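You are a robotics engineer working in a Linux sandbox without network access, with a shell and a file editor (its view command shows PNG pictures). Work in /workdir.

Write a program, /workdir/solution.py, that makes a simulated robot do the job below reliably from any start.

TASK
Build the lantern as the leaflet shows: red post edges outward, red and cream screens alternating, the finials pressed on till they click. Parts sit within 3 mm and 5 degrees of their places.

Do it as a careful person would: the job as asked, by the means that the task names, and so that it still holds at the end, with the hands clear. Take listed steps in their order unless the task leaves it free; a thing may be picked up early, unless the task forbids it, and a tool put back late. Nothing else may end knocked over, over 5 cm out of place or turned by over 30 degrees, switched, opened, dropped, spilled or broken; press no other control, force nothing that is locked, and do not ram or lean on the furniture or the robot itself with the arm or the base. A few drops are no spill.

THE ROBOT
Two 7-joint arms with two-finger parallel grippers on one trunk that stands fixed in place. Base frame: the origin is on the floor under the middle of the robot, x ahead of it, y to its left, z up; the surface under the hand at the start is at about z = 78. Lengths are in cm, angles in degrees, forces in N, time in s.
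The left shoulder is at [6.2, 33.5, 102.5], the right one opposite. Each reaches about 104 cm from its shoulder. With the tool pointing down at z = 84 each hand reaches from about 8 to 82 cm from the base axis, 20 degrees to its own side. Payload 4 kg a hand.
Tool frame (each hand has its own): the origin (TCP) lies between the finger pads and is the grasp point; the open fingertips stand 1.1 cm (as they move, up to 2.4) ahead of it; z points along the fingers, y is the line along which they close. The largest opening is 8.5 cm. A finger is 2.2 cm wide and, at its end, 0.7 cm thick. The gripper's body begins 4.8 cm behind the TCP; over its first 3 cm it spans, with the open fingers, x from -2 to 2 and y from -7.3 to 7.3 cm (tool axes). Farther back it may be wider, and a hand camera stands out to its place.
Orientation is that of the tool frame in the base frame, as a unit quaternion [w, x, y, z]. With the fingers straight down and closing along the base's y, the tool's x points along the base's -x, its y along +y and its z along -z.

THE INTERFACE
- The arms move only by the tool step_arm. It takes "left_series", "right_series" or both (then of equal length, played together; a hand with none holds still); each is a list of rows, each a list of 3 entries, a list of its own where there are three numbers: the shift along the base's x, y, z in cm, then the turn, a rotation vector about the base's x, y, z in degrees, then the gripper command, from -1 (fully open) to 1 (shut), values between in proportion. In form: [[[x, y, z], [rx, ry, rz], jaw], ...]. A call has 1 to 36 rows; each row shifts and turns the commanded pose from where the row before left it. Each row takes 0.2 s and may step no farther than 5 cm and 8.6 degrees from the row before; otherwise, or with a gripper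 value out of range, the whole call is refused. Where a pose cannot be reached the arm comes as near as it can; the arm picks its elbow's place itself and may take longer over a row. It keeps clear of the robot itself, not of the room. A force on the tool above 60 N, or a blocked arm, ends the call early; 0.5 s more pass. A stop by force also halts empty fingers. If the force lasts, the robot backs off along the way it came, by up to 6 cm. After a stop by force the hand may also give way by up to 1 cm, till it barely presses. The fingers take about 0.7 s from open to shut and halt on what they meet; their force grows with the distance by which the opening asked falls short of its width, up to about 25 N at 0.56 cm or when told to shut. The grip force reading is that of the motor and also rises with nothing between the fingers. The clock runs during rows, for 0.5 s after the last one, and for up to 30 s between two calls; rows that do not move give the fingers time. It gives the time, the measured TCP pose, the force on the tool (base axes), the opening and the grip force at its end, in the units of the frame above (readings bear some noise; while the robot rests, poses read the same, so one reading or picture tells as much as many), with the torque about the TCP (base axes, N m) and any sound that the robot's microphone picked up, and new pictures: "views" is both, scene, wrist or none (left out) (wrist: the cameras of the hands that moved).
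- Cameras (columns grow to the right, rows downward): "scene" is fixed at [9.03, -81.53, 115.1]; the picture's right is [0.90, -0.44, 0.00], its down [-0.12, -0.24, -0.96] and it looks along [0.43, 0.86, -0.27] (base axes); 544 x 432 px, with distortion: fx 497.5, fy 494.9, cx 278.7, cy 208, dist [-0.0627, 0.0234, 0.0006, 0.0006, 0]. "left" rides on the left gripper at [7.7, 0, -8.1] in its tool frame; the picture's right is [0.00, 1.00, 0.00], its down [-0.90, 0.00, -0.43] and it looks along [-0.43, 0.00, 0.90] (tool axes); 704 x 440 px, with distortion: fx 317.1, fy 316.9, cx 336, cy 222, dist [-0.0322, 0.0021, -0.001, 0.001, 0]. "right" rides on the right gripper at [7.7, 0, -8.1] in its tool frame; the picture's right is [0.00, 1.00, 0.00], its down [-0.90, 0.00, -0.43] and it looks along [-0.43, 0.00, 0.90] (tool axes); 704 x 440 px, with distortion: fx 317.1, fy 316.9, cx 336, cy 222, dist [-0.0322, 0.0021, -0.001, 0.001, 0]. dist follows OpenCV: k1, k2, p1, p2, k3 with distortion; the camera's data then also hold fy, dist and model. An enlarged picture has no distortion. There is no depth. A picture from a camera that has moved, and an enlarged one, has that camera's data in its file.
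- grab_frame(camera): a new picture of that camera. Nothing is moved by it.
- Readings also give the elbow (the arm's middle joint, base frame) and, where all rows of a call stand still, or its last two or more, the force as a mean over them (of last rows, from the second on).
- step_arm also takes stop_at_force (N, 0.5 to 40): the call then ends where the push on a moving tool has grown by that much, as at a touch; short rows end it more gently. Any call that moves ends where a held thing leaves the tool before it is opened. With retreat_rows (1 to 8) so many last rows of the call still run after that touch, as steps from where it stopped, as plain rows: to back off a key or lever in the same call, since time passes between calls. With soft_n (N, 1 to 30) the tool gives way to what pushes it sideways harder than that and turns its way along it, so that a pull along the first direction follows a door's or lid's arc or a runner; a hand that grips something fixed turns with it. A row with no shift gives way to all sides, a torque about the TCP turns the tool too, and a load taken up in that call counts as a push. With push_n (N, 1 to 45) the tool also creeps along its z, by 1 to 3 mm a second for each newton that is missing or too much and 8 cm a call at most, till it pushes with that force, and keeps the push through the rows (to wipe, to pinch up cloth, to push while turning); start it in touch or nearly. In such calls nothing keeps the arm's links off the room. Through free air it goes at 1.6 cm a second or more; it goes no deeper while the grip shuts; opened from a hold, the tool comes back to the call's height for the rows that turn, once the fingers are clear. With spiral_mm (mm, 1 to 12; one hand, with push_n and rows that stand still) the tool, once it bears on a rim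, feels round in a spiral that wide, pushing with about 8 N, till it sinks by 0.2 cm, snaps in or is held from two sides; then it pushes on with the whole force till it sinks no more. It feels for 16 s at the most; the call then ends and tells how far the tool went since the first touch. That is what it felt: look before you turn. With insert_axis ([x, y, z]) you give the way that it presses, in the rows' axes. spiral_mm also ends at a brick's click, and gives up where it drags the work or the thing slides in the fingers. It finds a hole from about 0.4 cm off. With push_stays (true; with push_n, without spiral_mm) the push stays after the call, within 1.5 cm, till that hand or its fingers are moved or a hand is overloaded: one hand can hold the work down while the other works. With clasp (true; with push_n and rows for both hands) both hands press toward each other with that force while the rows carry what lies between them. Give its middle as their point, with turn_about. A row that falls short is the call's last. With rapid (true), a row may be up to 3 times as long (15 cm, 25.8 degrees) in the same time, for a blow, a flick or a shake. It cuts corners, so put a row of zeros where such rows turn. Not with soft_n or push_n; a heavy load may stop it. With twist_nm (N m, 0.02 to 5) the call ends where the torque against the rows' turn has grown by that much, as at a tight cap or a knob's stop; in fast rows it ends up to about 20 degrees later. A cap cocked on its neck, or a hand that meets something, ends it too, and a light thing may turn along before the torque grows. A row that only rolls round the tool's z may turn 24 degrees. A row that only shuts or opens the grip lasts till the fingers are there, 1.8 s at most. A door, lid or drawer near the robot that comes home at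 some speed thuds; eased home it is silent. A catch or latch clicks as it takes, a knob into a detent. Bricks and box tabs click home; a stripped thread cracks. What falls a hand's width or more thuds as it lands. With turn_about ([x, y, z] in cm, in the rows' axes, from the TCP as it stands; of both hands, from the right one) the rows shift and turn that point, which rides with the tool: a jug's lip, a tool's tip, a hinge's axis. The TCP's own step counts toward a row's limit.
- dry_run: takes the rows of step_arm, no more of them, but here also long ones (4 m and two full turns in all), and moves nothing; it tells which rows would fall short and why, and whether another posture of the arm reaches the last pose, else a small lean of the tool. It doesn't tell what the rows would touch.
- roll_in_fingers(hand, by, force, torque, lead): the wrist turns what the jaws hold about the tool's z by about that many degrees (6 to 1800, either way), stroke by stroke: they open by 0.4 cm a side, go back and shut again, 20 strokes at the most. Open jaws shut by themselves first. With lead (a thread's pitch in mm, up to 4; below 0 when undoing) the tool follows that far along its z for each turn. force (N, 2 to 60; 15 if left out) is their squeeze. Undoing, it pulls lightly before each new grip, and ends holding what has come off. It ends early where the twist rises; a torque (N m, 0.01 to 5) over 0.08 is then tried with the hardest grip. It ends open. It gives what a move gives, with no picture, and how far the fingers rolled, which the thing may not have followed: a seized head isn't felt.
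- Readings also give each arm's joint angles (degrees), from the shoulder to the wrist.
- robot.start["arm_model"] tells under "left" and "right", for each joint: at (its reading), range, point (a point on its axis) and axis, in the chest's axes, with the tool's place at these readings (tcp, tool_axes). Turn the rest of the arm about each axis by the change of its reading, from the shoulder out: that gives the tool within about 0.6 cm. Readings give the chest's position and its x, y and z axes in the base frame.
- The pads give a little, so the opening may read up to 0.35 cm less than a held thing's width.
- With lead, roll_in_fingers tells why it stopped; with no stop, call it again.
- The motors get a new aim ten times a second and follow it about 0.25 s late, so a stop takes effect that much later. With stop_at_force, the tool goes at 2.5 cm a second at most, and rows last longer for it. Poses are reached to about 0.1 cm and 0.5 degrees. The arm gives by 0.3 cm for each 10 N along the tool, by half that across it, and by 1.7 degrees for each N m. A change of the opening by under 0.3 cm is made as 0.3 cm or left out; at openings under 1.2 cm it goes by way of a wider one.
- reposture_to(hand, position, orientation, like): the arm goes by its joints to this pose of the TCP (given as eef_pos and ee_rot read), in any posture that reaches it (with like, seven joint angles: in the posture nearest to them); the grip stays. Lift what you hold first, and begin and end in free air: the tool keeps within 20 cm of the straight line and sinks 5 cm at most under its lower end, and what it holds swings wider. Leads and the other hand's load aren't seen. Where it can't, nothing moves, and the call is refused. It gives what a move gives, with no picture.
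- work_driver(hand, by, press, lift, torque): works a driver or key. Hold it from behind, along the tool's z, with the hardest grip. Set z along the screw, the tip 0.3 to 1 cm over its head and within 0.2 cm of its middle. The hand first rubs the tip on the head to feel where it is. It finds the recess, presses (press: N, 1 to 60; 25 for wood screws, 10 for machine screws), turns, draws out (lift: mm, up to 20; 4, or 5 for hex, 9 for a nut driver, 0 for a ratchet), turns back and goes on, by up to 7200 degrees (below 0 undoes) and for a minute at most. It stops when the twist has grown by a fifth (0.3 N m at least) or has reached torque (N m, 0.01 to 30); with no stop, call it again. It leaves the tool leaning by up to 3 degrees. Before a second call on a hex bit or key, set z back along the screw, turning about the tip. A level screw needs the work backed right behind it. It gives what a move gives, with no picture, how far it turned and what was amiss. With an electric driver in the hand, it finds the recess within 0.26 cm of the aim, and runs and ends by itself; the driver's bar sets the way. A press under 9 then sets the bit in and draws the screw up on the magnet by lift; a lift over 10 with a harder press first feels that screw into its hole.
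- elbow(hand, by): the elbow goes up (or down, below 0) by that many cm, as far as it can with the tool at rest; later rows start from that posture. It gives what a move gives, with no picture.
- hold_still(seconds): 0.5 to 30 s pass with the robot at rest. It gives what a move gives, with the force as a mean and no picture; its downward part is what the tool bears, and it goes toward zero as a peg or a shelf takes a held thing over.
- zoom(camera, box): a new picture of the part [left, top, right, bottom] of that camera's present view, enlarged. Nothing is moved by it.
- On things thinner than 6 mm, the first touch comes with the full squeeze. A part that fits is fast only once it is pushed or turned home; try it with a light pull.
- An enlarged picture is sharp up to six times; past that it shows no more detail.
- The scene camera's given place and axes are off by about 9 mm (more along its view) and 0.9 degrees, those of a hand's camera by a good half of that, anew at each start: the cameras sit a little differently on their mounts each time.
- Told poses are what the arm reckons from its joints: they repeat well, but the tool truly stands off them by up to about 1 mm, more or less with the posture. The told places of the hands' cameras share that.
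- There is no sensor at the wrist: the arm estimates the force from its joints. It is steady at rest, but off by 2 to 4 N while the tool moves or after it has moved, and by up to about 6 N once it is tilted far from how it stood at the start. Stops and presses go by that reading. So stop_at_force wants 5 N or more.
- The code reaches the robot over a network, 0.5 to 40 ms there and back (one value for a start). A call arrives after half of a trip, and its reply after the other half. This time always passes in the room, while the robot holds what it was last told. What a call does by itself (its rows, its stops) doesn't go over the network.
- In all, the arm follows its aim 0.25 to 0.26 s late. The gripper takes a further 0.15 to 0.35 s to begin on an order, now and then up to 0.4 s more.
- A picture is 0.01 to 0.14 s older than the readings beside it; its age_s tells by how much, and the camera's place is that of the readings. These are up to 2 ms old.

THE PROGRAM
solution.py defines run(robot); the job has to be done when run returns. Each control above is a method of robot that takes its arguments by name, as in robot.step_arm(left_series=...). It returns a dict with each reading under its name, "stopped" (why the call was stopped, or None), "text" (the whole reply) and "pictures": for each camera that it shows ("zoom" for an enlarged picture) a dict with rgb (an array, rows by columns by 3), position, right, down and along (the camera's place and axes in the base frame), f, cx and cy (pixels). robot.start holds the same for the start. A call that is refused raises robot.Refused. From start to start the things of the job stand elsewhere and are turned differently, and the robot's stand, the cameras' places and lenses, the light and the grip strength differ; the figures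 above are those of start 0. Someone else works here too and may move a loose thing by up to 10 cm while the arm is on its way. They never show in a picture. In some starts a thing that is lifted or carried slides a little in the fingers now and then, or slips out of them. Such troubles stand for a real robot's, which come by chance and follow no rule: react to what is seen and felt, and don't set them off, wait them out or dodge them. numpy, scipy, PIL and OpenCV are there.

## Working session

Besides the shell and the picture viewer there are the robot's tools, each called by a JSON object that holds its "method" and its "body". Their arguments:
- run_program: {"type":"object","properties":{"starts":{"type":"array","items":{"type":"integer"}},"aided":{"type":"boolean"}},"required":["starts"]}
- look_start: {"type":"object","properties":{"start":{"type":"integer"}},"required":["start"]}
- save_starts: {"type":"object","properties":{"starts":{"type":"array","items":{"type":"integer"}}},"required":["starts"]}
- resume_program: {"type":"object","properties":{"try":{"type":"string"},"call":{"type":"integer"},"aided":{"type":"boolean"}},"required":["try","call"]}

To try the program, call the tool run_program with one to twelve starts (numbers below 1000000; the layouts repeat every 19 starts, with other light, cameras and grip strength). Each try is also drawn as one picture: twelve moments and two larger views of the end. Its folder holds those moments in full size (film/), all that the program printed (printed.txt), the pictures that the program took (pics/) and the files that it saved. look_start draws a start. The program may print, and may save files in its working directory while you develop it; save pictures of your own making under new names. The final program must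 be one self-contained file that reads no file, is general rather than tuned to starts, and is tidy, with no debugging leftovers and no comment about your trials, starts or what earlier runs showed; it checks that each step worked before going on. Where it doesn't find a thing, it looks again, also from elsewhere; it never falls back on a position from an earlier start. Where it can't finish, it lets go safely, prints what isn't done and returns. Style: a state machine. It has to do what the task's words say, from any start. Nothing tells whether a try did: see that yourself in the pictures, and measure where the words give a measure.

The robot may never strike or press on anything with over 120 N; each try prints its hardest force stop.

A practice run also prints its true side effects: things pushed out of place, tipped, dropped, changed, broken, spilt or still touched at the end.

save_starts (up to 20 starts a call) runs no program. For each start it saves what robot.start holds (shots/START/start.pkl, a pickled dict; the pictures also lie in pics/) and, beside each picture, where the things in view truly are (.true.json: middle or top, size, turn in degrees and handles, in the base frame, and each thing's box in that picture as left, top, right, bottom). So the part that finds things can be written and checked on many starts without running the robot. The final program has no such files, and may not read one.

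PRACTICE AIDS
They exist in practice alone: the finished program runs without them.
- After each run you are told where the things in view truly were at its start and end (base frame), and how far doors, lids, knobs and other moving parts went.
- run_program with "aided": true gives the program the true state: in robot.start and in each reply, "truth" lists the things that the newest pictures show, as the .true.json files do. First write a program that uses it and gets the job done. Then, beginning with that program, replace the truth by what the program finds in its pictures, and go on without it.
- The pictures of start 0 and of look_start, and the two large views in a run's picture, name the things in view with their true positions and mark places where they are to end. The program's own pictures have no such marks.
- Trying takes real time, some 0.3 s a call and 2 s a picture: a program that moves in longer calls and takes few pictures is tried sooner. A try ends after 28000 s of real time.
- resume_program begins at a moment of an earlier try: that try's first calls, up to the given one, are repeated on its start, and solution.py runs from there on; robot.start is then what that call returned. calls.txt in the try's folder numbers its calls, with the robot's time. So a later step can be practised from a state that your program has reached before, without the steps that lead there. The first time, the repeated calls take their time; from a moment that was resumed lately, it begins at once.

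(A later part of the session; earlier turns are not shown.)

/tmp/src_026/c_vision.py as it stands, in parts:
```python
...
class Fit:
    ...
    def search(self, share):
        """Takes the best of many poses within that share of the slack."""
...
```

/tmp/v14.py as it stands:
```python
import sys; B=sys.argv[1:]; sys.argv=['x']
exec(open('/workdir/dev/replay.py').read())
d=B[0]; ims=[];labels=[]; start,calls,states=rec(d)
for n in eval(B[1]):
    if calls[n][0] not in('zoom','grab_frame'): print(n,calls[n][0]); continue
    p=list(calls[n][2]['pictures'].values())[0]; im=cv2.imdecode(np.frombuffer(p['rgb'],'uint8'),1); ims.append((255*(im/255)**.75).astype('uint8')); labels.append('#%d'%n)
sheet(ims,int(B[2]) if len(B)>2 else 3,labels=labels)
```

View /workdir/runs/027_start68/film.png

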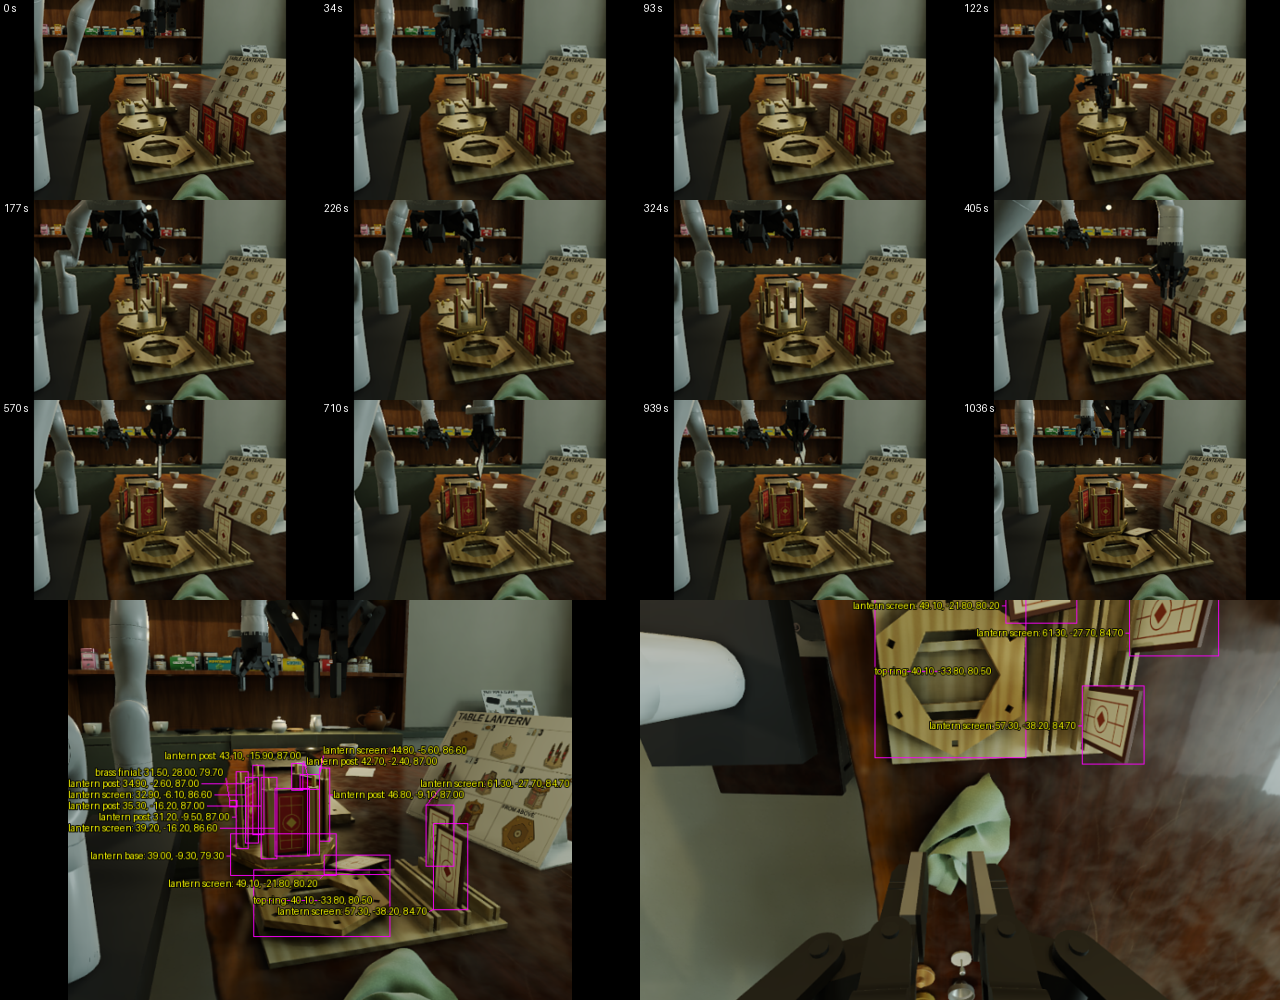

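```bash
cd /workdir && sed -n 441,720p runs/027_start68/log.txt | grep -v "TRUE SLIDE\|grab_frame\|zoom$" | cut -c1-230
```

```text
== CHOOSE #262 t437 real725 cream screen@-30 
== TAKE #262 t437 real725 cream screen@-30 SCREEN [ 52.21 -27.98  78.78] az3 ln0.1 ERR[-0.1   0.12 -0.02] tyaw-88.0 ttilt0 tool [ 52.2  -27.98  87.98] fingers [ 0. -0. -1.] cost 0.0 direct True
  #264 t441 step r 17  [52.24, -28.0, 95.01] F [0.7, 0.2, -0.6] o 1.69 
      fit_loose [] 0.95 SCREEN [ 52.18 -28.05  78.77] az3 ln0.3 ERR[-0.09  0.05 -0.03] tyaw-88.0 ttilt0
      confirm [] SCREEN [ 52.18 -28.05  78.77] az3 ln0.3 ERR[-0.09  0.05 -0.03] tyaw-88.0 ttilt0 moved [-0.03 -0.07 -0.01]
  #267 t443 step r 4  [52.25, -28.03, 93.67] F [-0.5, 0.2, 0.2] o 1.69 
  #268 t446 step r 10 {'stop_at_force': 8.0} [52.27, -28.06, 87.93] F [-1.0, 0.9, 1.5] o 1.69 
  #269 t448 step r 1  [52.27, -28.06, 87.92] F [-0.9, 0.9, 1.5] o 0.39 
  #270 t450 step r 6 {'stop_at_force': 25} [52.26, -28.03, 90.95] F [-0.2, -0.4, -0.5] o 0.57 
== CARRY #270 t450 real742 cream screen@-30 
  #272 t454 step r 18  [45.16, -12.72, 109.35] F [0.6, 0.6, -0.4] o 0.39 
== ALIGN #272 t454 real749 cream screen@-30 
      see_load [0.35] ('SCREEN [ 45.28 -12.78  95.2 ] az-21 ln0.6 ERR[-0.77 -2.18 -2.8 ] tyaw-111.0 ttilt20', 'fall 5.00', 'slid', array([-0.06,  0.05,  4.94]), array([-0.39,  0.  ,  0.4 ]))
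      refit_base [0.65] (True, 'BASE [39.07 -9.14 80.7 ] az9 ln0.0 ERR[-0.13 -0.04  0.05] tyaw-171.0 ttilt0')
== INSERT #275 t454 real754 cream screen@-30 
  #276 t456 step r 4  [45.53, -11.53, 114.28] F [0.0, -1.9, 0.1] o 0.39 
  #277 t459 step r 9 {'stop_at_force': 8.0} [45.53, -11.63, 109.68] F [1.2, -2.1, 0.3] o 0.39 
      lower [] h 14.83 foot [ 0.03 -0.07]
  #278 t465 step r 25 {'stop_at_force': 6.0} [45.5, -11.56, 105.97] F [-0.3, -1.8, -0.6] o 0.39 
      lower [] h 11.12 foot [0. 0.]
  #279 t466 step r 36 {'stop_at_force': 8.0} [45.53, -11.58, 104.9] F [-0.8, -0.1, -0.3] o 0.39 ["stopped in row 4 (right hand): the force on the tool changed by as much as was asked; the commanded pose now lies on the row's line,
      lower [] h 10.05 foot [0.04 0.02]
  #280 t468 step r 36 {'stop_at_force': 16.0} [45.49, -11.55, 104.44] F [-0.2, -0.7, -1.3] o 0.39 ["stopped in row 4 (right hand): the force on the tool changed by as much as was asked; the commanded pose now lies on the row's lin
      lower [] h 9.59 foot [0.06 0.12]
  #281 t470 step r 5 {'stop_at_force': 30} [45.49, -11.57, 107.39] F [-0.5, -0.4, -1.3] o 0.39 
      withdraw [] MISS 1 sunk 5.00 falls {np.float64(2.59): 0.1, np.float64(0.59): 0.1}
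== CARRY #281 t470 real780 cream screen@-30 
  #283 t472 step r 10  [45.17, -12.72, 114.38] F [0.0, 1.1, -0.1] o 0.39 
== ALIGN #283 t472 real783 cream screen@-30 
      see_load [0.39] ('SCREEN [ 45.2  -12.73 100.93] az-21 ln0.3 ERR[-0.99 -2.7  -2.67] tyaw-111.0 ttilt7', 'fall 4.30', 'slid', array([0.08, 0.08, 4.24]), array([-0.57,  0.  ,  0.24]))
      refit_base [0.66] (True, 'BASE [39.12 -9.14 80.7 ] az9 ln0.0 ERR[-0.08 -0.04  0.05] tyaw-171.0 ttilt0')
== INSERT #286 t472 real788 cream screen@-30 
  #287 t474 step r 2  [45.57, -11.67, 113.73] F [-0.2, -1.3, 0.1] o 0.39 
  #288 t477 step r 9 {'stop_at_force': 8.0} [45.54, -11.65, 108.99] F [0.8, -0.9, 0.2] o 0.39 
      lower [] h 14.84 foot [ 0.   -0.06]
  #289 t483 step r 25 {'stop_at_force': 6.0} [45.57, -11.6, 105.77] F [-0.6, 0.9, 1.1] o 0.39 ["stopped in row 25 (right hand): the force on the tool changed by as much as was asked; the commanded pose now lies on the row's line, 
      lower [] h 11.62 foot [0.08 0.03]
  #290 t485 step r 5 {'stop_at_force': 30} [45.5, -11.61, 108.6] F [1.3, -0.5, -1.4] o 0.39 
      withdraw [] MISS 2 sunk 4.30 falls {np.float64(3.92): np.float64(0.04), np.float64(1.92): 0.1}
== CARRY #290 t485 real804 cream screen@-30 
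  #292 t487 step r 10  [45.09, -12.81, 113.66] F [-1.1, -0.9, -0.3] o 0.39 
== ALIGN #292 t487 real807 cream screen@-30 
      see_load [0.34] ('SCREEN [ 44.96 -12.21 100.59] az-21 ln1.3 ERR[-1.02 -2.13 -2.31] tyaw-111.0 ttilt7', 'fall 3.92', 'slid', array([ 0.57, -0.1 ,  3.86]), array([ 0.38,  0.  , -0.4 ]))
      refit_base [0.68] (True, 'BASE [39.1  -9.12 80.7 ] az9 ln0.0 ERR[-0.1  -0.02  0.05] tyaw-171.0 ttilt0')
== INSERT #295 t487 real812 cream screen@-30 
  #296 t489 step r 2  [45.32, -12.09, 113.2] F [-0.9, 0.6, -1.0] o 0.39 
  #297 t492 step r 9 {'stop_at_force': 8.0} [45.49, -12.11, 108.52] F [0.9, -0.7, 0.0] o 0.39 
      lower [] h 14.75 foot [-0.02  0.07]
  #298 t497 step r 25 {'stop_at_force': 6.0} [45.5, -12.16, 105.72] F [0.2, -0.3, -1.6] o 0.39 ["stopped in row 23 (right hand): the force on the tool changed by as much as was asked; the commanded pose now lies on the row's line,
      lower [] h 11.95 foot [0.08 0.02]
  #299 t499 step r 5 {'stop_at_force': 30} [45.44, -12.12, 108.62] F [0.1, -1.1, -1.3] o 0.39 
      withdraw [] MISS 3 sunk 3.92 falls {np.float64(3.87): np.float64(0.01), np.float64(1.87): 0.1}
== CARRY #299 t499 real826 cream screen@-30 
  #301 t502 step r 10  [44.95, -13.27, 113.31] F [-0.2, -1.5, -0.9] o 0.39 
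== ALIGN #301 t502 real830 cream screen@-30 
      see_load [0.24] ('SCREEN [ 45.02 -12.8  100.29] az-21 ln0.2 ERR[-1.06 -2.29 -2.31] tyaw-111.0 ttilt5', 'fall 3.87', 'slid', array([ 0.5 , -0.09,  3.81]), array([ 0.18,  0.  , -0.45]))
      refit_base [0.67] (True, 'BASE [39.05 -9.11 80.7 ] az9 ln0.0 ERR[-0.15 -0.01  0.05] tyaw-171.0 ttilt0')
== INSERT #304 t502 real835 cream screen@-30 
  #305 t503 step r 2  [45.36, -12.18, 113.2] F [0.3, -0.5, 0.3] o 0.39 
  #306 t506 step r 9 {'stop_at_force': 8.0} [45.43, -12.1, 108.5] F [-1.3, 0.9, 0.7] o 0.39 
      lower [] h 14.78 foot [-0.04 -0.06]
  #307 t512 step r 25 {'stop_at_force': 6.0} [45.48, -12.07, 105.62] F [0.2, -1.4, 0.2] o 0.39 ["stopped in row 24 (right hand): the force on the tool changed by as much as was asked; the commanded pose now lies on the row's line,
      lower [] h 11.90 foot [0.1  0.07]
  #308 t514 step r 5 {'stop_at_force': 30} [45.44, -12.13, 108.55] F [0.8, -0.3, -1.2] o 0.39 
      withdraw [] MISS 4 sunk 3.87 falls {np.float64(3.77): np.float64(0.01), np.float64(1.77): 0.1}
== CARRY #308 t514 real856 cream screen@-30 
  #310 t516 step r 10  [44.86, -13.22, 113.21] F [-0.2, -1.5, 0.2] o 0.39 
== ALIGN #310 t516 real859 cream screen@-30 
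      see_load [0.29] ('SCREEN [ 44.96 -12.68 100.29] az-21 ln0.2 ERR[-1.12 -2.27 -2.21] tyaw-112.0 ttilt5', 'fall 3.77', 'slid', array([ 0.57, -0.1 ,  3.71]), array([ 0.37,  0.  , -0.58]))
      refit_base [0.69] (True, 'BASE [39.06 -9.12 80.7 ] az9 ln0.0 ERR[-0.14 -0.02  0.05] tyaw-171.0 ttilt0')
== INSERT #313 t516 real863 cream screen@-30 
  #314 t518 step r 2  [45.44, -12.1, 113.1] F [-0.8, -1.8, -1.2] o 0.39 
  #315 t521 step r 9 {'stop_at_force': 8.0} [45.51, -12.1, 108.39] F [-0.2, 0.1, -0.7] o 0.39 
      lower [] h 14.77 foot [0.03 0.01]
  #316 t526 step r 25 {'stop_at_force': 6.0} [45.65, -12.07, 105.38] F [0.7, -0.8, 0.0] o 0.39 ["stopped in row 25 (right hand): the force on the tool changed by as much as was asked; the commanded pose now lies on the row's line,
      lower [] h 11.76 foot [0.3  0.09]
  #317 t528 step r 5 {'stop_at_force': 30} [45.58, -12.07, 108.36] F [-0.3, -1.3, -1.5] o 0.39 
      withdraw [] MISS 5 sunk 3.77 falls {np.float64(3.53): np.float64(0.02), np.float64(1.53): 0.1}
== CARRY #317 t528 real883 cream screen@-30 
  #319 t531 step r 10  [44.83, -13.27, 113.13] F [-0.3, 0.6, 0.4] o 0.39 
== ALIGN #319 t531 real887 cream screen@-30 
      see_load [0.24] ('SCREEN [ 45.13 -12.39 100.45] az-21 ln0.3 ERR[-0.98 -2.06 -2.15] tyaw-112.0 ttilt1', 'fall 3.53', 'slid', array([ 0.99, -0.09,  3.47]), array([ 0.07,  0.  , -0.46]))
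      refit_base [0.68] (True, 'BASE [39.05 -9.11 80.7 ] az9 ln0.0 ERR[-0.15 -0.01  0.05] tyaw-171.0 ttilt0')
== INSERT #322 t531 real891 cream screen@-30 
  #323 t533 step r 2  [45.07, -12.53, 112.84] F [-0.5, 0.4, -0.8] o 0.39 
  #324 t536 step r 9 {'stop_at_force': 8.0} [45.2, -12.51, 108.21] F [-2.0, -1.4, -0.7] o 0.39 
      lower [] h 14.83 foot [-0.15 -0.  ]
  #325 t541 step r 25 {'stop_at_force': 6.0} [45.2, -12.47, 105.29] F [-0.5, -0.8, 0.6] o 0.39 ["stopped in row 23 (right hand): the force on the tool changed by as much as was asked; the commanded pose now lies on the row's line,
      lower [] h 11.91 foot [-0.08  0.06]
  #326 t543 step r 5 {'stop_at_force': 30} [45.17, -12.46, 108.15] F [-0.4, 0.1, -1.1] o 0.39 
      withdraw [] MISS 6 sunk 3.53 falls {np.float64(3.44): np.float64(0.01), np.float64(1.44): 0.1}
== CARRY #326 t543 real908 cream screen@-30 
  #328 t550 step r 33  [46.24, -9.48, 112.84] F [-0.1, -0.6, 0.5] o 0.39 
== ALIGN #328 t550 real917 cream screen@-30 
      see_load [0.41] ('SCREEN [ 46.06 -10.27 100.25] az159 ln0.3 ERR[ 0.94  2.22 -2.15] tyaw69.0 ttilt1', 'fall 3.44', 'slid', array([ 0.83, -0.11,  3.38]), array([ 0.43,  0.  , -0.39]))
      refit_base [0.67] (True, 'BASE [39.16 -9.11 80.7 ] az9 ln0.0 ERR[-0.04 -0.01  0.05] tyaw-171.0 ttilt0')
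== INSERT #331 t550 real921 cream screen@-30 
  #332 t552 step r 2  [45.75, -10.64, 112.75] F [0.7, -1.4, -0.7] o 0.39 
  #333 t555 step r 9 {'stop_at_force': 8.0} [45.71, -10.64, 108.1] F [0.8, 0.2, 0.5] o 0.39 
      lower [] h 14.81 foot [-0.1   0.16]
  #334 t560 step r 25 {'stop_at_force': 6.0} [45.7, -10.6, 105.08] F [0.1, -0.5, -0.9] o 0.39 ["stopped in row 25 (right hand): the force on the tool changed by as much as was asked; the commanded pose now lies on the row's line, 
      lower [] h 11.79 foot [-0.09  0.12]
  #335 t562 step r 5 {'stop_at_force': 30} [45.7, -10.63, 108.0] F [1.5, -0.2, -2.0] o 0.39 
      withdraw [] MISS 7 sunk 3.44 falls {np.float64(3.23): np.float64(0.02), np.float64(1.23): 0.1}
== CARRY #335 t562 real938 cream screen@-30 
  #337 t565 step r 10  [46.22, -9.71, 112.86] F [-0.2, -0.8, -0.8] o 0.39 
== ALIGN #337 t565 real941 cream screen@-30 
      see_load [0.39] ('SCREEN [ 46.13  -9.93 100.48] az159 ln0.4 ERR[ 1.15  2.83 -2.12] tyaw68.0 ttilt2', 'fall 3.23', 'slid', array([ 0.3 , -0.11,  3.17]), array([ 0.45,  0.  , -0.54]))
      refit_base [0.64] (True, 'BASE [39.13 -9.15 80.7 ] az9 ln0.0 ERR[-0.07 -0.05  0.05] tyaw-171.0 ttilt0')
== INSERT #340 t565 real945 cream screen@-30 
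  #341 t567 step r 3  [45.6, -11.59, 112.59] F [0.2, -1.2, -1.7] o 0.39 
  #342 t570 step r 9 {'stop_at_force': 8.0} [45.68, -11.61, 107.85] F [-1.7, 0.9, 0.2] o 0.39 
      lower [] h 14.77 foot [-0.05 -0.22]
  #343 t575 step r 25 {'stop_at_force': 6.0} [45.76, -11.6, 105.08] F [-0.4, -0.6, 1.7] o 0.39 ["stopped in row 22 (right hand): the force on the tool changed by as much as was asked; the commanded pose now lies on the row's line,
      lower [] h 12.00 foot [ 0.03 -0.21]
  #344 t577 step r 5 {'stop_at_force': 30} [45.69, -11.62, 107.98] F [1.0, -0.4, 1.0] o 0.39 
      withdraw [] MISS 8 sunk 3.23 falls {np.float64(3.23): np.float64(0.0), np.float64(1.23): 0.1}
== CARRY #344 t577 real958 cream screen@-30 
  #346 t579 step r 10  [46.01, -10.25, 112.52] F [-0.3, 1.5, -1.9] o 0.39 
== ALIGN #346 t579 real961 cream screen@-30 
      see_load [0.36] ('SCREEN [ 46.06 -10.44 100.14] az159 ln0.4 ERR[ 1.23  2.94 -2.06] tyaw68.0 ttilt1', 'fall 3.23', 'slid', array([ 0.22, -0.11,  3.17]), array([ 0.43, -0.  , -0.54]))
      refit_base [0.63] (True, 'BASE [39.14 -9.12 80.7 ] az9 ln0.0 ERR[-0.06 -0.02  0.05] tyaw-171.0 ttilt0')
== INSERT #349 t579 real964 cream screen@-30 
  #350 t581 step r 2  [45.66, -11.27, 112.63] F [-0.7, 1.8, -0.7] o 0.39 
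  #351 t584 step r 9 {'stop_at_force': 8.0} [45.63, -11.25, 107.85] F [-1.2, 0.3, -1.7] o 0.39 
      lower [] h 14.77 foot [0.09 0.12]
  #352 t589 step r 25 {'stop_at_force': 6.0} [45.69, -11.22, 105.07] F [0.3, 0.1, -0.6] o 0.39 ["stopped in row 22 (right hand): the force on the tool changed by as much as was asked; the commanded pose now lies on the row's line,
      lower [] h 11.99 foot [0.14 0.12]
  #353 t591 step r 5 {'stop_at_force': 30} [45.63, -11.24, 108.0] F [-0.3, 0.5, -0.3] o 0.39 
      withdraw [] MISS 9 sunk 3.23 falls {np.float64(3.22): np.float64(0.0), np.float64(1.22): 0.1}
== CARRY #353 t591 real977 cream screen@-30 
  #355 t593 step r 10  [45.98, -10.29, 112.56] F [-1.0, 0.5, 0.2] o 0.39 
== ALIGN #355 t593 real983 cream screen@-30 
      see_load [0.41] ('SCREEN [ 45.95 -10.52 100.19] az159 ln0.1 ERR[ 1.16  2.88 -2.11] tyaw68.0 ttilt2', 'fall 3.22', 'slid', array([ 0.22, -0.11,  3.16]), array([ 0.51, -0.  , -0.53]))
      refit_base [0.64] (True, 'BASE [39.13 -9.15 80.7 ] az9 ln0.0 ERR[-0.07 -0.05  0.05] tyaw-171.0 ttilt0')
== INSERT #358 t593 real986 cream screen@-30 
  #359 t595 step r 2  [45.32, -11.46, 112.57] F [-1.1, -0.6, 0.3] o 0.39 
  #360 t598 step r 9 {'stop_at_force': 8.0} [45.38, -11.45, 107.85] F [-0.3, -0.2, 1.4] o 0.39 
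      lower [] h 14.78 foot [-0.26 -0.05]
  #361 t604 step r 25 {'stop_at_force': 6.0} [45.42, -11.39, 104.11] F [0.2, 0.1, 0.8] o 0.39 
      lower [] h 11.04 foot [-0.22  0.01]
  #362 t606 step r 36 {'stop_at_force': 8.0} [45.43, -11.36, 102.97] F [1.2, 0.7, -0.7] o 0.39 ["stopped in row 4 (right hand): the force on the tool changed by as much as was asked; the commanded pose now lies on the row's line, 
      lower [] h 9.90 foot [-0.21  0.04]
  #363 t607 step r 35 {'stop_at_force': 16.0} [45.51, -11.31, 102.76] F [2.9, -0.5, -0.7] o 0.39 ["stopped in row 4 (right hand): the force on the tool changed by as much as was asked; the commanded pose now lies on the row's line
      lower [] h 9.69 foot [-0.13  0.09]
  #364 t609 step r 5 {'stop_at_force': 30} [45.38, -11.36, 105.7] F [1.3, -0.2, -0.5] o 0.39 
      withdraw [] MISS 10 sunk 3.22 falls {np.float64(0.91): 0.1}
== CARRY #364 t609 real1011 cream screen@-30 
  #366 t612 step r 10  [46.02, -10.39, 112.58] F [0.9, -1.6, -0.7] o 0.39 
== ALIGN #366 t612 real1015 cream screen@-30 
      see_load [0.15] ('SCREEN [ 45.69 -10.3   97.53] az158 ln1.0 ERR[ 1.07  3.43 -5.37] tyaw69.0 ttilt11', 'fall 5.90', 'slid', array([0.13, 0.12, 5.84]), array([-0.16,  0.  ,  0.66]))
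      refit_base [0.59, 0.59] (True, 'BASE [39.14 -9.17 80.7 ] az9 ln0.0 ERR[-0.06 -0.07  0.05] tyaw-171.0 ttilt0')
== INSERT #369 t612 real1020 cream screen@-30 
  #370 t615 step r 3  [45.82, -11.79, 115.29] F [1.3, 0.1, -1.0] o 0.39 
  #371 t618 step r 9 {'stop_at_force': 8.0} [45.81, -11.83, 110.61] F [-0.6, 1.6, -0.5] o 0.39 
      lower [] h 14.86 foot [ 0.15 -0.16]
  #372 t623 step r 25 {'stop_at_force': 6.0} [45.75, -11.88, 106.88] F [-1.3, 1.1, -0.2] o 0.39 
      lower [] h 11.13 foot [ 0.09 -0.21]
  #373 t626 step r 36 {'stop_at_force': 8.0} [45.81, -11.85, 102.68] F [1.0, 1.3, 0.0] o 0.39 ["stopped in row 7 (right hand): the force on the tool changed by as much as was asked; the commanded pose now lies on the row's line, a
      lower [] h 6.93 foot [ 0.15 -0.18]
  #374 t628 step r 36 {'stop_at_force': 16.0} [45.85, -11.86, 102.62] F [0.1, 1.2, -1.0] o 0.39 ["stopped in row 4 (right hand): the force on the tool changed by as much as was asked; the commanded pose now lies on the row's line,
      lower [] h 6.87 foot [ 0.19 -0.19]
  #375 t630 step r 5 {'stop_at_force': 30} [45.74, -11.87, 105.47] F [-0.3, 0.1, -0.7] o 0.39 
      withdraw [] MISS 11 sunk 5.90 falls {np.float64(0.77): 0.1}
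== CARRY #375 t630 real1044 cream screen@-30 
  #377 t632 step r 11  [46.1, -10.44, 115.25] F [1.1, -1.7, 1.0] o 0.39 
== ALIGN #377 t632 real1047 cream screen@-30 
      see_load [0.19] ('SCREEN [ 46.12 -10.08 102.7 ] az159 ln0.3 ERR[ 1.33  4.15 -3.3 ] tyaw70.0 ttilt18', 'fall 3.40', 'slid', array([-0.41,  0.12,  3.34]), array([-0.28,  0.  ,  0.77]))
      refit_base [0.56, 0.56] (True, 'BASE [39.14 -9.15 80.7 ] az9 ln0.0 ERR[-0.06 -0.05  0.05] tyaw-171.0 ttilt0')
== INSERT #380 t632 real1053 cream screen@-30 
  #381 t636 step r 3  [45.53, -11.88, 112.75] F [-0.1, 0.7, 1.1] o 0.39 
  #382 t639 step r 9 {'stop_at_force': 8.0} [45.5, -11.77, 108.01] F [0.6, -0.8, 2.0] o 0.39 
      lower [] h 14.76 foot [-0.09  0.2 ]
  #383 t644 step r 25 {'stop_at_force': 6.0} [45.52, -11.7, 104.39] F [0.3, -0.3, 1.2] o 0.39 
      lower [] h 11.14 foot [-0.07  0.27]
  #384 t646 step r 36 {'stop_at_force': 8.0} [45.59, -11.68, 104.32] F [-0.1, -0.1, -0.4] o 0.39 ["stopped in row 3 (right hand): the force on the tool changed by as much as was asked; the commanded pose now lies on the row's line
      lower [] h 11.07 foot [0.02 0.25]
  #385 t649 step r 36 {'stop_at_force': 16.0} [45.58, -11.89, 98.29] F [-0.7, -2.9, 1.2] o 0.39 ["stopped in row 10 (right hand): the force on the tool changed by as much as was asked; the commanded pose now lies on the row's line
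      lower [] h 5.04 foot [0.   0.15]
  #386 t654 step r 12 {'stop_at_force': 30} [45.55, -11.81, 108.17] F [-0.3, -0.3, -0.1] o 0.39 
      withdraw [] MISS 12 sunk 3.40 falls {np.float64(3.4): np.float64(0.0)}
== CARRY #386 t654 real1087 cream screen@-30 
  #388 t657 step r 10  [45.88, -10.84, 112.72] F [0.1, -1.6, 0.3] o 0.39 
== ALIGN #388 t657 real1090 cream screen@-30 
      see_load [0.2] ('SCREEN [ 46.01 -10.88 100.17] az160 ln0.1 ERR[ 1.49  3.82 -5.83] tyaw70.0 ttilt51', 'fall 3.40', 'slid', array([ 0.01, -0.13,  3.34]), array([ 0.18,  0.  , -0.61]))
      refit_base [0.26, 0.58] (True, 'BASE [39.63 -9.33 80.7 ] az5 ln0.0 ERR[-0.07 -0.03  0.05] tyaw-175.0 ttilt0')
== INSERT #391 t657 real1095 cream screen@-30 
  #392 t660 step r 3  [45.64, -12.26, 112.71] F [1.0, -2.0, -1.4] o 0.39 
  #393 t663 step r 9 {'stop_at_force': 8.0} [45.63, -12.27, 108.0] F [-0.4, -1.6, -1.8] o 0.39 
      lower [] h 14.75 foot [-0.2  -0.12]
  #394 t668 step r 25 {'stop_at_force': 6.0} [45.63, -12.25, 104.34] F [0.2, -1.3, 0.1] o 0.39 
      lower [] h 11.09 foot [-0.2 -0.1]
  #395 t672 step r 36 {'stop_at_force': 8.0} [45.61, -12.37, 98.11] F [-0.7, -1.2, 0.0] o 0.39 ["stopped in row 9 (right hand): the force on the tool changed by as much as was asked; the commanded pose now lies on the row's line, 
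      lower [] h 4.86 foot [-0.24 -0.23]
  #396 t674 step r 30 {'stop_at_force': 16.0} [45.79, -12.31, 97.57] F [1.3, -1.0, 2.3] o 0.39 ["stopped in row 4 (right hand): the force on the tool changed by as much as was asked; the commanded pose now lies on the row's line, 
      lower [] h 4.32 foot [-0.   -0.13]
  #397 t679 step r 13 {'stop_at_force': 30} [45.62, -12.34, 108.04] F [-0.7, -0.4, -0.4] o 0.39 
      withdraw [] MISS 13 sunk 3.40 falls {np.float64(3.4): np.float64(0.0)}
== CARRY #397 t679 real1128 cream screen@-30 
  #399 t682 step r 10  [46.24, -11.07, 112.67] F [-0.5, -0.8, 0.5] o 0.39 
== ALIGN #399 t682 real1132 cream screen@-30 
      see_load [0.18] ('SCREEN [ 46.27 -11.08 100.12] az156 ln0.3 ERR[ 1.69  3.7  -5.78] tyaw66.0 ttilt51', 'fall 3.40', 'slid', array([ 0.02, -0.11,  3.34]), array([ 0.35,  0.  , -0.69]))
      refit_base [0.56, 0.56] (True, 'BASE [39.66 -9.36 80.7 ] az5 ln0.0 ERR[-0.04 -0.06  0.05] tyaw-175.0 ttilt0')
== INSERT #402 t682 real1137 cream screen@-30 
  #403 t685 step r 2  [46.03, -12.15, 112.69] F [0.0, 0.2, -0.4] o 0.39 
  #404 t688 step r 9 {'stop_at_force': 8.0} [46.05, -12.19, 107.92] F [0.5, -1.2, -0.2] o 0.39 
      lower [] h 14.67 foot [0.12 0.06]
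  #405 t693 step r 25 {'stop_at_force': 6.0} [46.13, -12.23, 104.28] F [-1.2, -0.6, -0.5] o 0.39 
      lower [] h 11.03 foot [0.2  0.02]
  #406 t703 step r 36 {'stop_at_force': 8.0} [46.45, -12.38, 89.58] F [4.9, -1.8, 2.8] o 0.39 
  #407 t704 step r 1 {'stop_at_force': 8.0} [46.44, -12.41, 89.51] F [4.6, -1.6, 2.5] o 0.39 
      lower [] h -3.74 foot [ 0.64 -0.26]
  #408 t710 step r 17 {'stop_at_force': 30} [46.35, -12.4, 104.7] F [-0.3, -0.6, -1.1] o 0.39 
      withdraw [] MISS 14 sunk 3.40 falls {np.float64(-0.34): 0.1}
== CARRY #408 t710 real1182 cream screen@-30 
  #410 t713 step r 11  [46.38, -11.11, 112.73] F [0.2, 0.3, -0.1] o 0.39 
== ALIGN #410 t713 real1186 cream screen@-30 
      see_load [0.53] ('SCREEN [ 46.47 -11.17 103.92] az155 ln0.4 ERR[ 1.73  3.65 -2.08] tyaw65.0 ttilt51', 'fall -0.34', 'slid', array([ 0.  , -0.06, -0.4 ]), array([ 0.87,  0.  , -0.4 ]))
      refit_base [0.52, 0.52] (True, 'BASE [39.6  -9.33 80.7 ] az5 ln0.0 ERR[-0.1  -0.03  0.05] tyaw-175.0 ttilt0')
```

```bash
cd /workdir && sed -n 215,412p src/d_arm.py
```

```text
        for _ in range(2):
            if self.follow(rows):
                raise Setback(f"the {self.side} hand was stopped on its way")
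            if norm(self.pose.p - goal.p) < 0.8 and self.pose.angle_to(goal) < 4:
                return
            if norm(self.read("wrist_force")) > 10 or norm(self.pose.p - goal.p) > 3:
                break
            self.aim, rows = self.pose, rows_through(self.pose, [leg(self.pose, goal)])
        raise Setback(f"the {self.side} hand fell short")

    def move(self, *goals):
        """Short straight moves through room known to be free."""
        self.arrive(rows_through(self.pose, [leg(a, b) for a, b in zip([self.pose, *goals], goals)]))

    def back_off(self):
        """Draws the fingers back along themselves, as far as the arm can."""
        goal = self.within_reach(self.pose.backed(STAND_OFF))
        if self.follow(rows_through(self.pose, [leg(self.pose, goal)])):
            raise Setback(f"the {self.side} hand was stopped as it backed off")

    def feel(self, goal, force, careful=(0.0, 1.0), pace=0.2):
        """Goes straight toward the goal till it meets that force, in rows of that pace over its
        first and last stretch; gives the distance left."""
        start = self.aim if norm(self.aim.p - self.pose.p) < 0.25 else self.pose
        at, length = blend(start, goal)[0], max(norm(goal.p - start.p), 1e-3)
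        marks = [0.0]
        while marks[-1] < length:
            fast = min(1.0, length - careful[1] - marks[-1]) if marks[-1] >= careful[0] else 0
            marks.append(marks[-1] + max(pace, fast))
        self.follow([at(min(mark / length, 1)) for mark in marks[1:]], stop_at_force=force)
        return float((goal.p - self.pose.p) @ (goal.p - start.p)) / length

    def set_gap(self, gap):
        """Moves the fingers alone; gives the opening they come to."""
        if norm(self.aim.p - self.pose.p) > 0.25:
            self.follow([self.pose])
        self.gap = min(gap, OPEN)
        self.follow([self.aim])
        return self.read("opening")

    def let_go(self, gap):
        self.load = None
        self.set_gap(gap)

    def ways(self, goal, balls, obstacles):
        """Ways to the goal that keep clear of the obstacles, lowest first, as lists of legs.

        A part that could hang lower in the fingers is given room for that too.
        """
        start, sag = self.pose, self.grasp.sag if self.load else 0
        sagged = np.vstack([balls, self.load.at(self.load.pose.backed(sag)).balls]) if sag else balls
        room = np.minimum(clearance(balls, [start, goal], obstacles), MARGIN) - 0.2
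        ease = max(1.0, *(self.strain([start, goal]) + 0.05))
        for rise, way_round in itertools.product((None, 0, 3, 6, 9, 13, 17, 22, 28)[bool(sag):], (0, 1)):
            if rise is None:
                legs = [leg(start, goal, way_round)]
                from_ends = np.array([[norm(pose.p - end.p) for end in (start, goal)] for pose in legs[0]])
                needs = [np.minimum((room + 0.3 * from_ends).min(1), MARGIN - 0.2)]
            else:
                height = max(start.p[2], goal.p[2]) + rise
                corners = [start, start.raised(height - start.p[2]), goal.raised(height - goal.p[2]), goal]
                legs = [leg(a, b, way) for a, b, way in zip(corners, corners[1:], (0, way_round, 0))]
                needs = [min(room[0], 0.6), MARGIN - 0.2, min(room[1], 0.6)]
            legs = [[self.within_reach(pose) for pose in poses] for poses in legs]
            legs[-1][-1] = goal
            strain = self.strain([start] + sum(legs, []), moving=True)
            if strain[1:].max() <= max(ease, strain[0] + 0.05) and all(
                    np.all(clearance(body, poses, obstacles) >= need)
                    for body, poses, need in zip((balls, sagged, balls), legs, needs)):
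                yield legs

    def travel(self, goal, obstacles, gap=None):
        """Goes to the goal round the obstacles, bringing empty fingers to that opening."""
        if norm(goal.p - self.pose.p) < 0.15 and goal.angle_to(self.pose) < 0.6 and gap in (None, self.gap):
            return
        for attempt in range(2):
            for legs in itertools.islice(self.ways(goal, self.balls(gap), obstacles), 3):
                rows = rows_through(self.pose, legs)
                if self.can_follow(rows):
                    self.gap = self.gap if gap is None else gap
                    self.arrive(rows)
                    return
            if attempt == 0:
                self.unwind(obstacles)
        raise Setback(f"the {self.side} arm finds no way there")

    def can_follow(self, poses):
        stride = math.ceil(len(poses) / ROWS)
        rows = self.rows(self.pose, poses[::-stride][::-1])[0]
        return "fall short" not in self.rig.call("dry_run", **{f"{self.side}_series": rows})["text"]

    def is_wound(self):
        """Whether the elbow has wandered far from the top."""
        actual = np.array(self.read("joint angles"))
        plain = self.joints([self.pose])[0][0]
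        return abs(actual[2]) > 110 or np.abs(wrap(actual - plain)[4:]).max() > 22

    def unwind(self, obstacles):
        """Rises into free air and takes the posture with the elbow on top; where that is refused,
        does it at the resting place, where the upper arm stands upright."""
        for rise in range(0, 40, 4):
            high = self.within_reach(self.pose.raised(rise))
            if clearance(self.balls(), [high], obstacles, 12)[0] >= 10:
                break
        if rise:
            self.move(high)
        upright = self.within_reach(Pose(high.p, swing(high.axis, -UP) @ high.R))
        if not self.reposture(upright):
            resting = Pose([*self.rest.p[:2], max(high.p[2], self.rest.p[2])], upright.R)
            self.follow(paced(self.pose, [self.within_reach(pose) for pose in leg(self.pose, resting)]))
            self.reposture(resting)

    def reposture(self, pose):
        """Goes by the joints to that pose or one like it; tells whether it could."""
        goals = [pose.turned(turn([0, 0, yaw]), pose.p) for yaw in (0, 30, -30, 60, -60)]
        held = self.load and self.held
        for goal in sorted(goals, key=lambda each: round(self.strain([each])[0], 1)):
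            x, y, z, w = Rotation.from_matrix(goal.R).as_quat().tolist()
            try:
                self.rig.call("reposture_to", hand=self.side, position=goal.p.tolist(), orientation=[w, x, y, z],
                              like=self.joints([goal])[0][0].tolist())
            except Setback:
                continue
            self.aim = self.pose
            self.check_load(held)
            return True
        return False

    # camera

    def view_of(self, picture):
        return View(picture, self.pose, self.read("opening"), self.lens, self.mount)

    def look(self):
        self.latest = self.view_of(self.rig.call("grab_frame", camera=self.side)["pictures"][self.side])
        return self.latest

    def gauge(self, views, rough=False):
        """Corrects the camera's place on the hand by how the open pads show in the views."""
        mount = mount_by_pads(views, Pose() if rough else self.mount, rough)
        if mount is None:
            raise Setback(f"the {self.side} camera does not show its fingers clearly")
        self.mount = mount
        for view in views:
            view.remount(mount)

    def zoom(self, point, size):
        """An enlarged picture, size cm high, round the point."""
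        moved = self.latest is None or norm(self.latest.tool.p - self.pose.p) > 0.1
        whole = self.look() if moved or self.latest.tool.angle_to(self.pose) > 0.3 else self.latest
        high = np.clip(size * whole.scale(point), whole.size[1] / 6, whole.size[1])
        half = whole.size * high / whole.size[1] / 2
        centre = np.clip(whole.project(point), half, whole.size - half)
        left, top, right, bottom = box = [int(value) for value in np.r_[centre - half, centre + half]]
        picture = self.rig.call("zoom", camera=self.side, box=box)["pictures"]["zoom"]
        return self.view_of({**picture, "rgb": exposed_like(picture["rgb"], whole.rgb[top:bottom, left:right])})

    def see_load(self, taken, views, aside, others, falls):
        """Measures how the part has slid in the fingers since it was taken; gives its fall.

        The hand's own views show a slide sideways; a fall is judged only with views from aside.
        """
        closing = self.pose.R[:, 1]
        level = unit(np.cross(UP, closing))
        pads = Pose(self.pose @ [0, 0, fingertip(self.width) - 1],
                    np.column_stack([level, closing, np.cross(level, closing)]))
        held, others = taken.at(self.pose @ taken.pose), [*others, Thing(fingers_shape(self.width), self.pose)]
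        blurs = {**dict.fromkeys(views, 0.06), **dict.fromkeys(aside, 0.13)}
        if aside:
            held, fall = find_slip(held, blurs, others, pads, falls, self.grasp.sag)
        else:
            fall = min(falls, key=falls.get)
            held = held.at(held.pose.shifted(fall * pads.axis))
        if fall < 0.7:
            blurs = dict.fromkeys(views, 0.06)
        steps = slides(np.arange(-0.95, 0.96, 0.05))
        step = steps[np.argmax(slide_merits(held, blurs, others, pads, steps) - oddness(steps[:, 0]))]
        held = fit(held.at(held.pose.nudged(step, pads)), views, (0.015, 0.05, 0.015, 0.2, 0.05, 0.5), others, pads)[0]
        steps = slides(np.arange(-0.12, 0.125, 0.01))
        merits = slide_merits(held, dict.fromkeys(views, 0.025), others, pads, steps)
        self.load = held.at(self.pose.inv() @ held.pose.nudged(steps[np.argmax(merits - 3 * steps[:, 0] ** 2)], pads))
        return fall

    def sees(self, pose, points, others):
        """The share of the points that the camera would show from that pose of the tool."""
        eye, blocks = pose @ self.lens, [Thing(fingers_shape(self.width if self.load else self.gap), pose), *others]
        if self.load:
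            blocks.append(self.load.at(pose @ self.load.pose))
        seen = unit(points - eye) @ (pose.R @ self.gaze) > math.cos(math.radians(32))
        for thing in blocks:
            seen &= ~thing.hides(points, eye, 0.1 if thing not in others else -0.05)
        return seen.mean()

    def facing(self, point, distance, yaw, tilt):
        """The tool's pose with the camera that far from the point and looking at it."""
        axes = tool_axes(yaw, tilt)
        return Pose(point - axes @ (distance * self.gaze + self.lens), axes)
```

```bash
cd /workdir && rm -f /tmp/a.png; python3 /tmp/v14.py 027_start68 "[273,274,275,284,285,286]" 3; grep -h "see_load" runs/02[0-3]_*/log.txt runs/027_*/log.txt | python3 -c "
import sys,re,collections,numpy as np
d=collections.defaultdict(list)
for l in sys.stdin:
    m=re.search(r'see_load \[([0-9., ]+)\] \(.(\w+)',l)
    if m: d[m[2]].append(float(m[1].split(',')[-1]))
for k,v in d.items(): print(k,len(v),np.percentile(v,[0,1,3,10,25,50,90]).round(2))
"; sed -n 335,400p src/c_vision.py
```

```text
CANDLE 60 [0.47 0.47 0.47 0.5  0.62 0.76 0.84]
POST 300 [0.54 0.55 0.6  0.66 0.7  0.74 0.8 ]
SCREEN 359 [0.15 0.2  0.33 0.53 0.76 0.85 0.91]
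RING 40 [0.38 0.38 0.4  0.5  0.6  0.64 0.7 ]
FINIAL 272 [0.42 0.53 0.6  0.73 0.81 0.87 0.96]
            jacobian = np.hstack([trace.jacobian(thing.pose.R, thing.pose.p),
                                  -trace.jacobian(view.tool.R, view.tool @ pads.p)])
            system += jacobian.T @ (weights[:, None] * jacobian)
            pull += jacobian.T @ (weights * offsets)
        step = step + np.linalg.solve(system, pull)
        thing, mount = thing.at(start.nudged(step[:6], start)), first.nudged(step[6:], pads)
        for view in views:
            view.remount(mount)
    return mount


def at_height(eye, points, height):
    """Where the sight lines through the points come to that height."""
    return eye + (points - eye) * (height - eye[2]) / (points[..., 2:] - eye[2])


def area_round(middle, span):
    return np.maximum(middle[:2] - span, WORK_AREA[0]), np.minimum(middle[:2] + span, WORK_AREA[1])


class Plan:
    """A view redrawn from straight above, true for things at one height."""

    def __init__(self, view, height, low, high, cell, others=()):
        self.low, self.cell, self.height, self.eye = np.array(low, float), cell, height, view.eye
        x, y = np.meshgrid(np.arange(low[0], high[0], cell), np.arange(low[1], high[1], cell))
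        points = np.stack([x, y, np.full_like(x, height)], -1)
        self.points = points.reshape(-1, 3)
        self.valid = view.shows(self.points, others).reshape(x.shape)
        blur = max(0.6, 0.4 * cell * view.scale(points.mean((0, 1))))
        self.rgb = view.sample(view.project(points), cv2.GaussianBlur(view.rgb, (0, 0), blur))

    def point(self, row, column):
        return np.r_[self.low + self.cell * vec(column, row), self.height]

    def behind(self, thing):
        """The cells whose sight lines meet the thing before the table."""
        return thing.hides(at_height(self.eye, self.points, TABLE_Z), self.eye, 0.1).reshape(self.valid.shape)

    def cover(self, thing):
        """The cells that the first of a thing's round surfaces covers."""
        mask = np.zeros(self.valid.shape, np.uint8)
        for cone in cones(thing.shape.profiles[0][0]):
            cells = (at_height(self.eye, thing.pose @ cone, self.height)[:, :2] - self.low) / self.cell
            cv2.fillConvexPoly(mask, cv2.convexHull(np.int32(np.rint(16 * cells))), 255, cv2.LINE_AA, 4)
        return np.clip(np.float32(mask) / 127.5 - 1, 0, 1)

    def overlap(self, thing, likeness, reach):
        """Slides a round thing by up to so many cells over a map of what looks like it; gives it
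        where it covers that best and leaves least of it over around itself, and how well."""
        inside = self.cover(thing)
        around = cv2.dilate(inside, disc(11)) - inside

        def under(values, mask):
            return cv2.matchTemplate(np.pad(np.float32(values * self.valid), reach), mask, cv2.TM_CCORR)

        score = under(likeness, inside) / (np.maximum(under(1, inside), 0.7 * inside.sum()) + under(likeness, around))
        row, column = np.unravel_index(score.argmax(), score.shape)
        return thing.at(thing.pose.shifted(self.cell * vec(column - reach, row - reach, 0))), float(score.max())

    def read(self, values, points, blur):
        """A blurred map's values on the sight lines through rows of points."""
        cells = np.float32((at_height(self.eye, points, self.height)[..., :2] - self.low) / self.cell)
        return cv2.remap(cv2.GaussianBlur(np.float32(values), (0, 0), blur / self.cell), cells, None, cv2.INTER_LINEAR)

    def match(self, loops, yaws):
```

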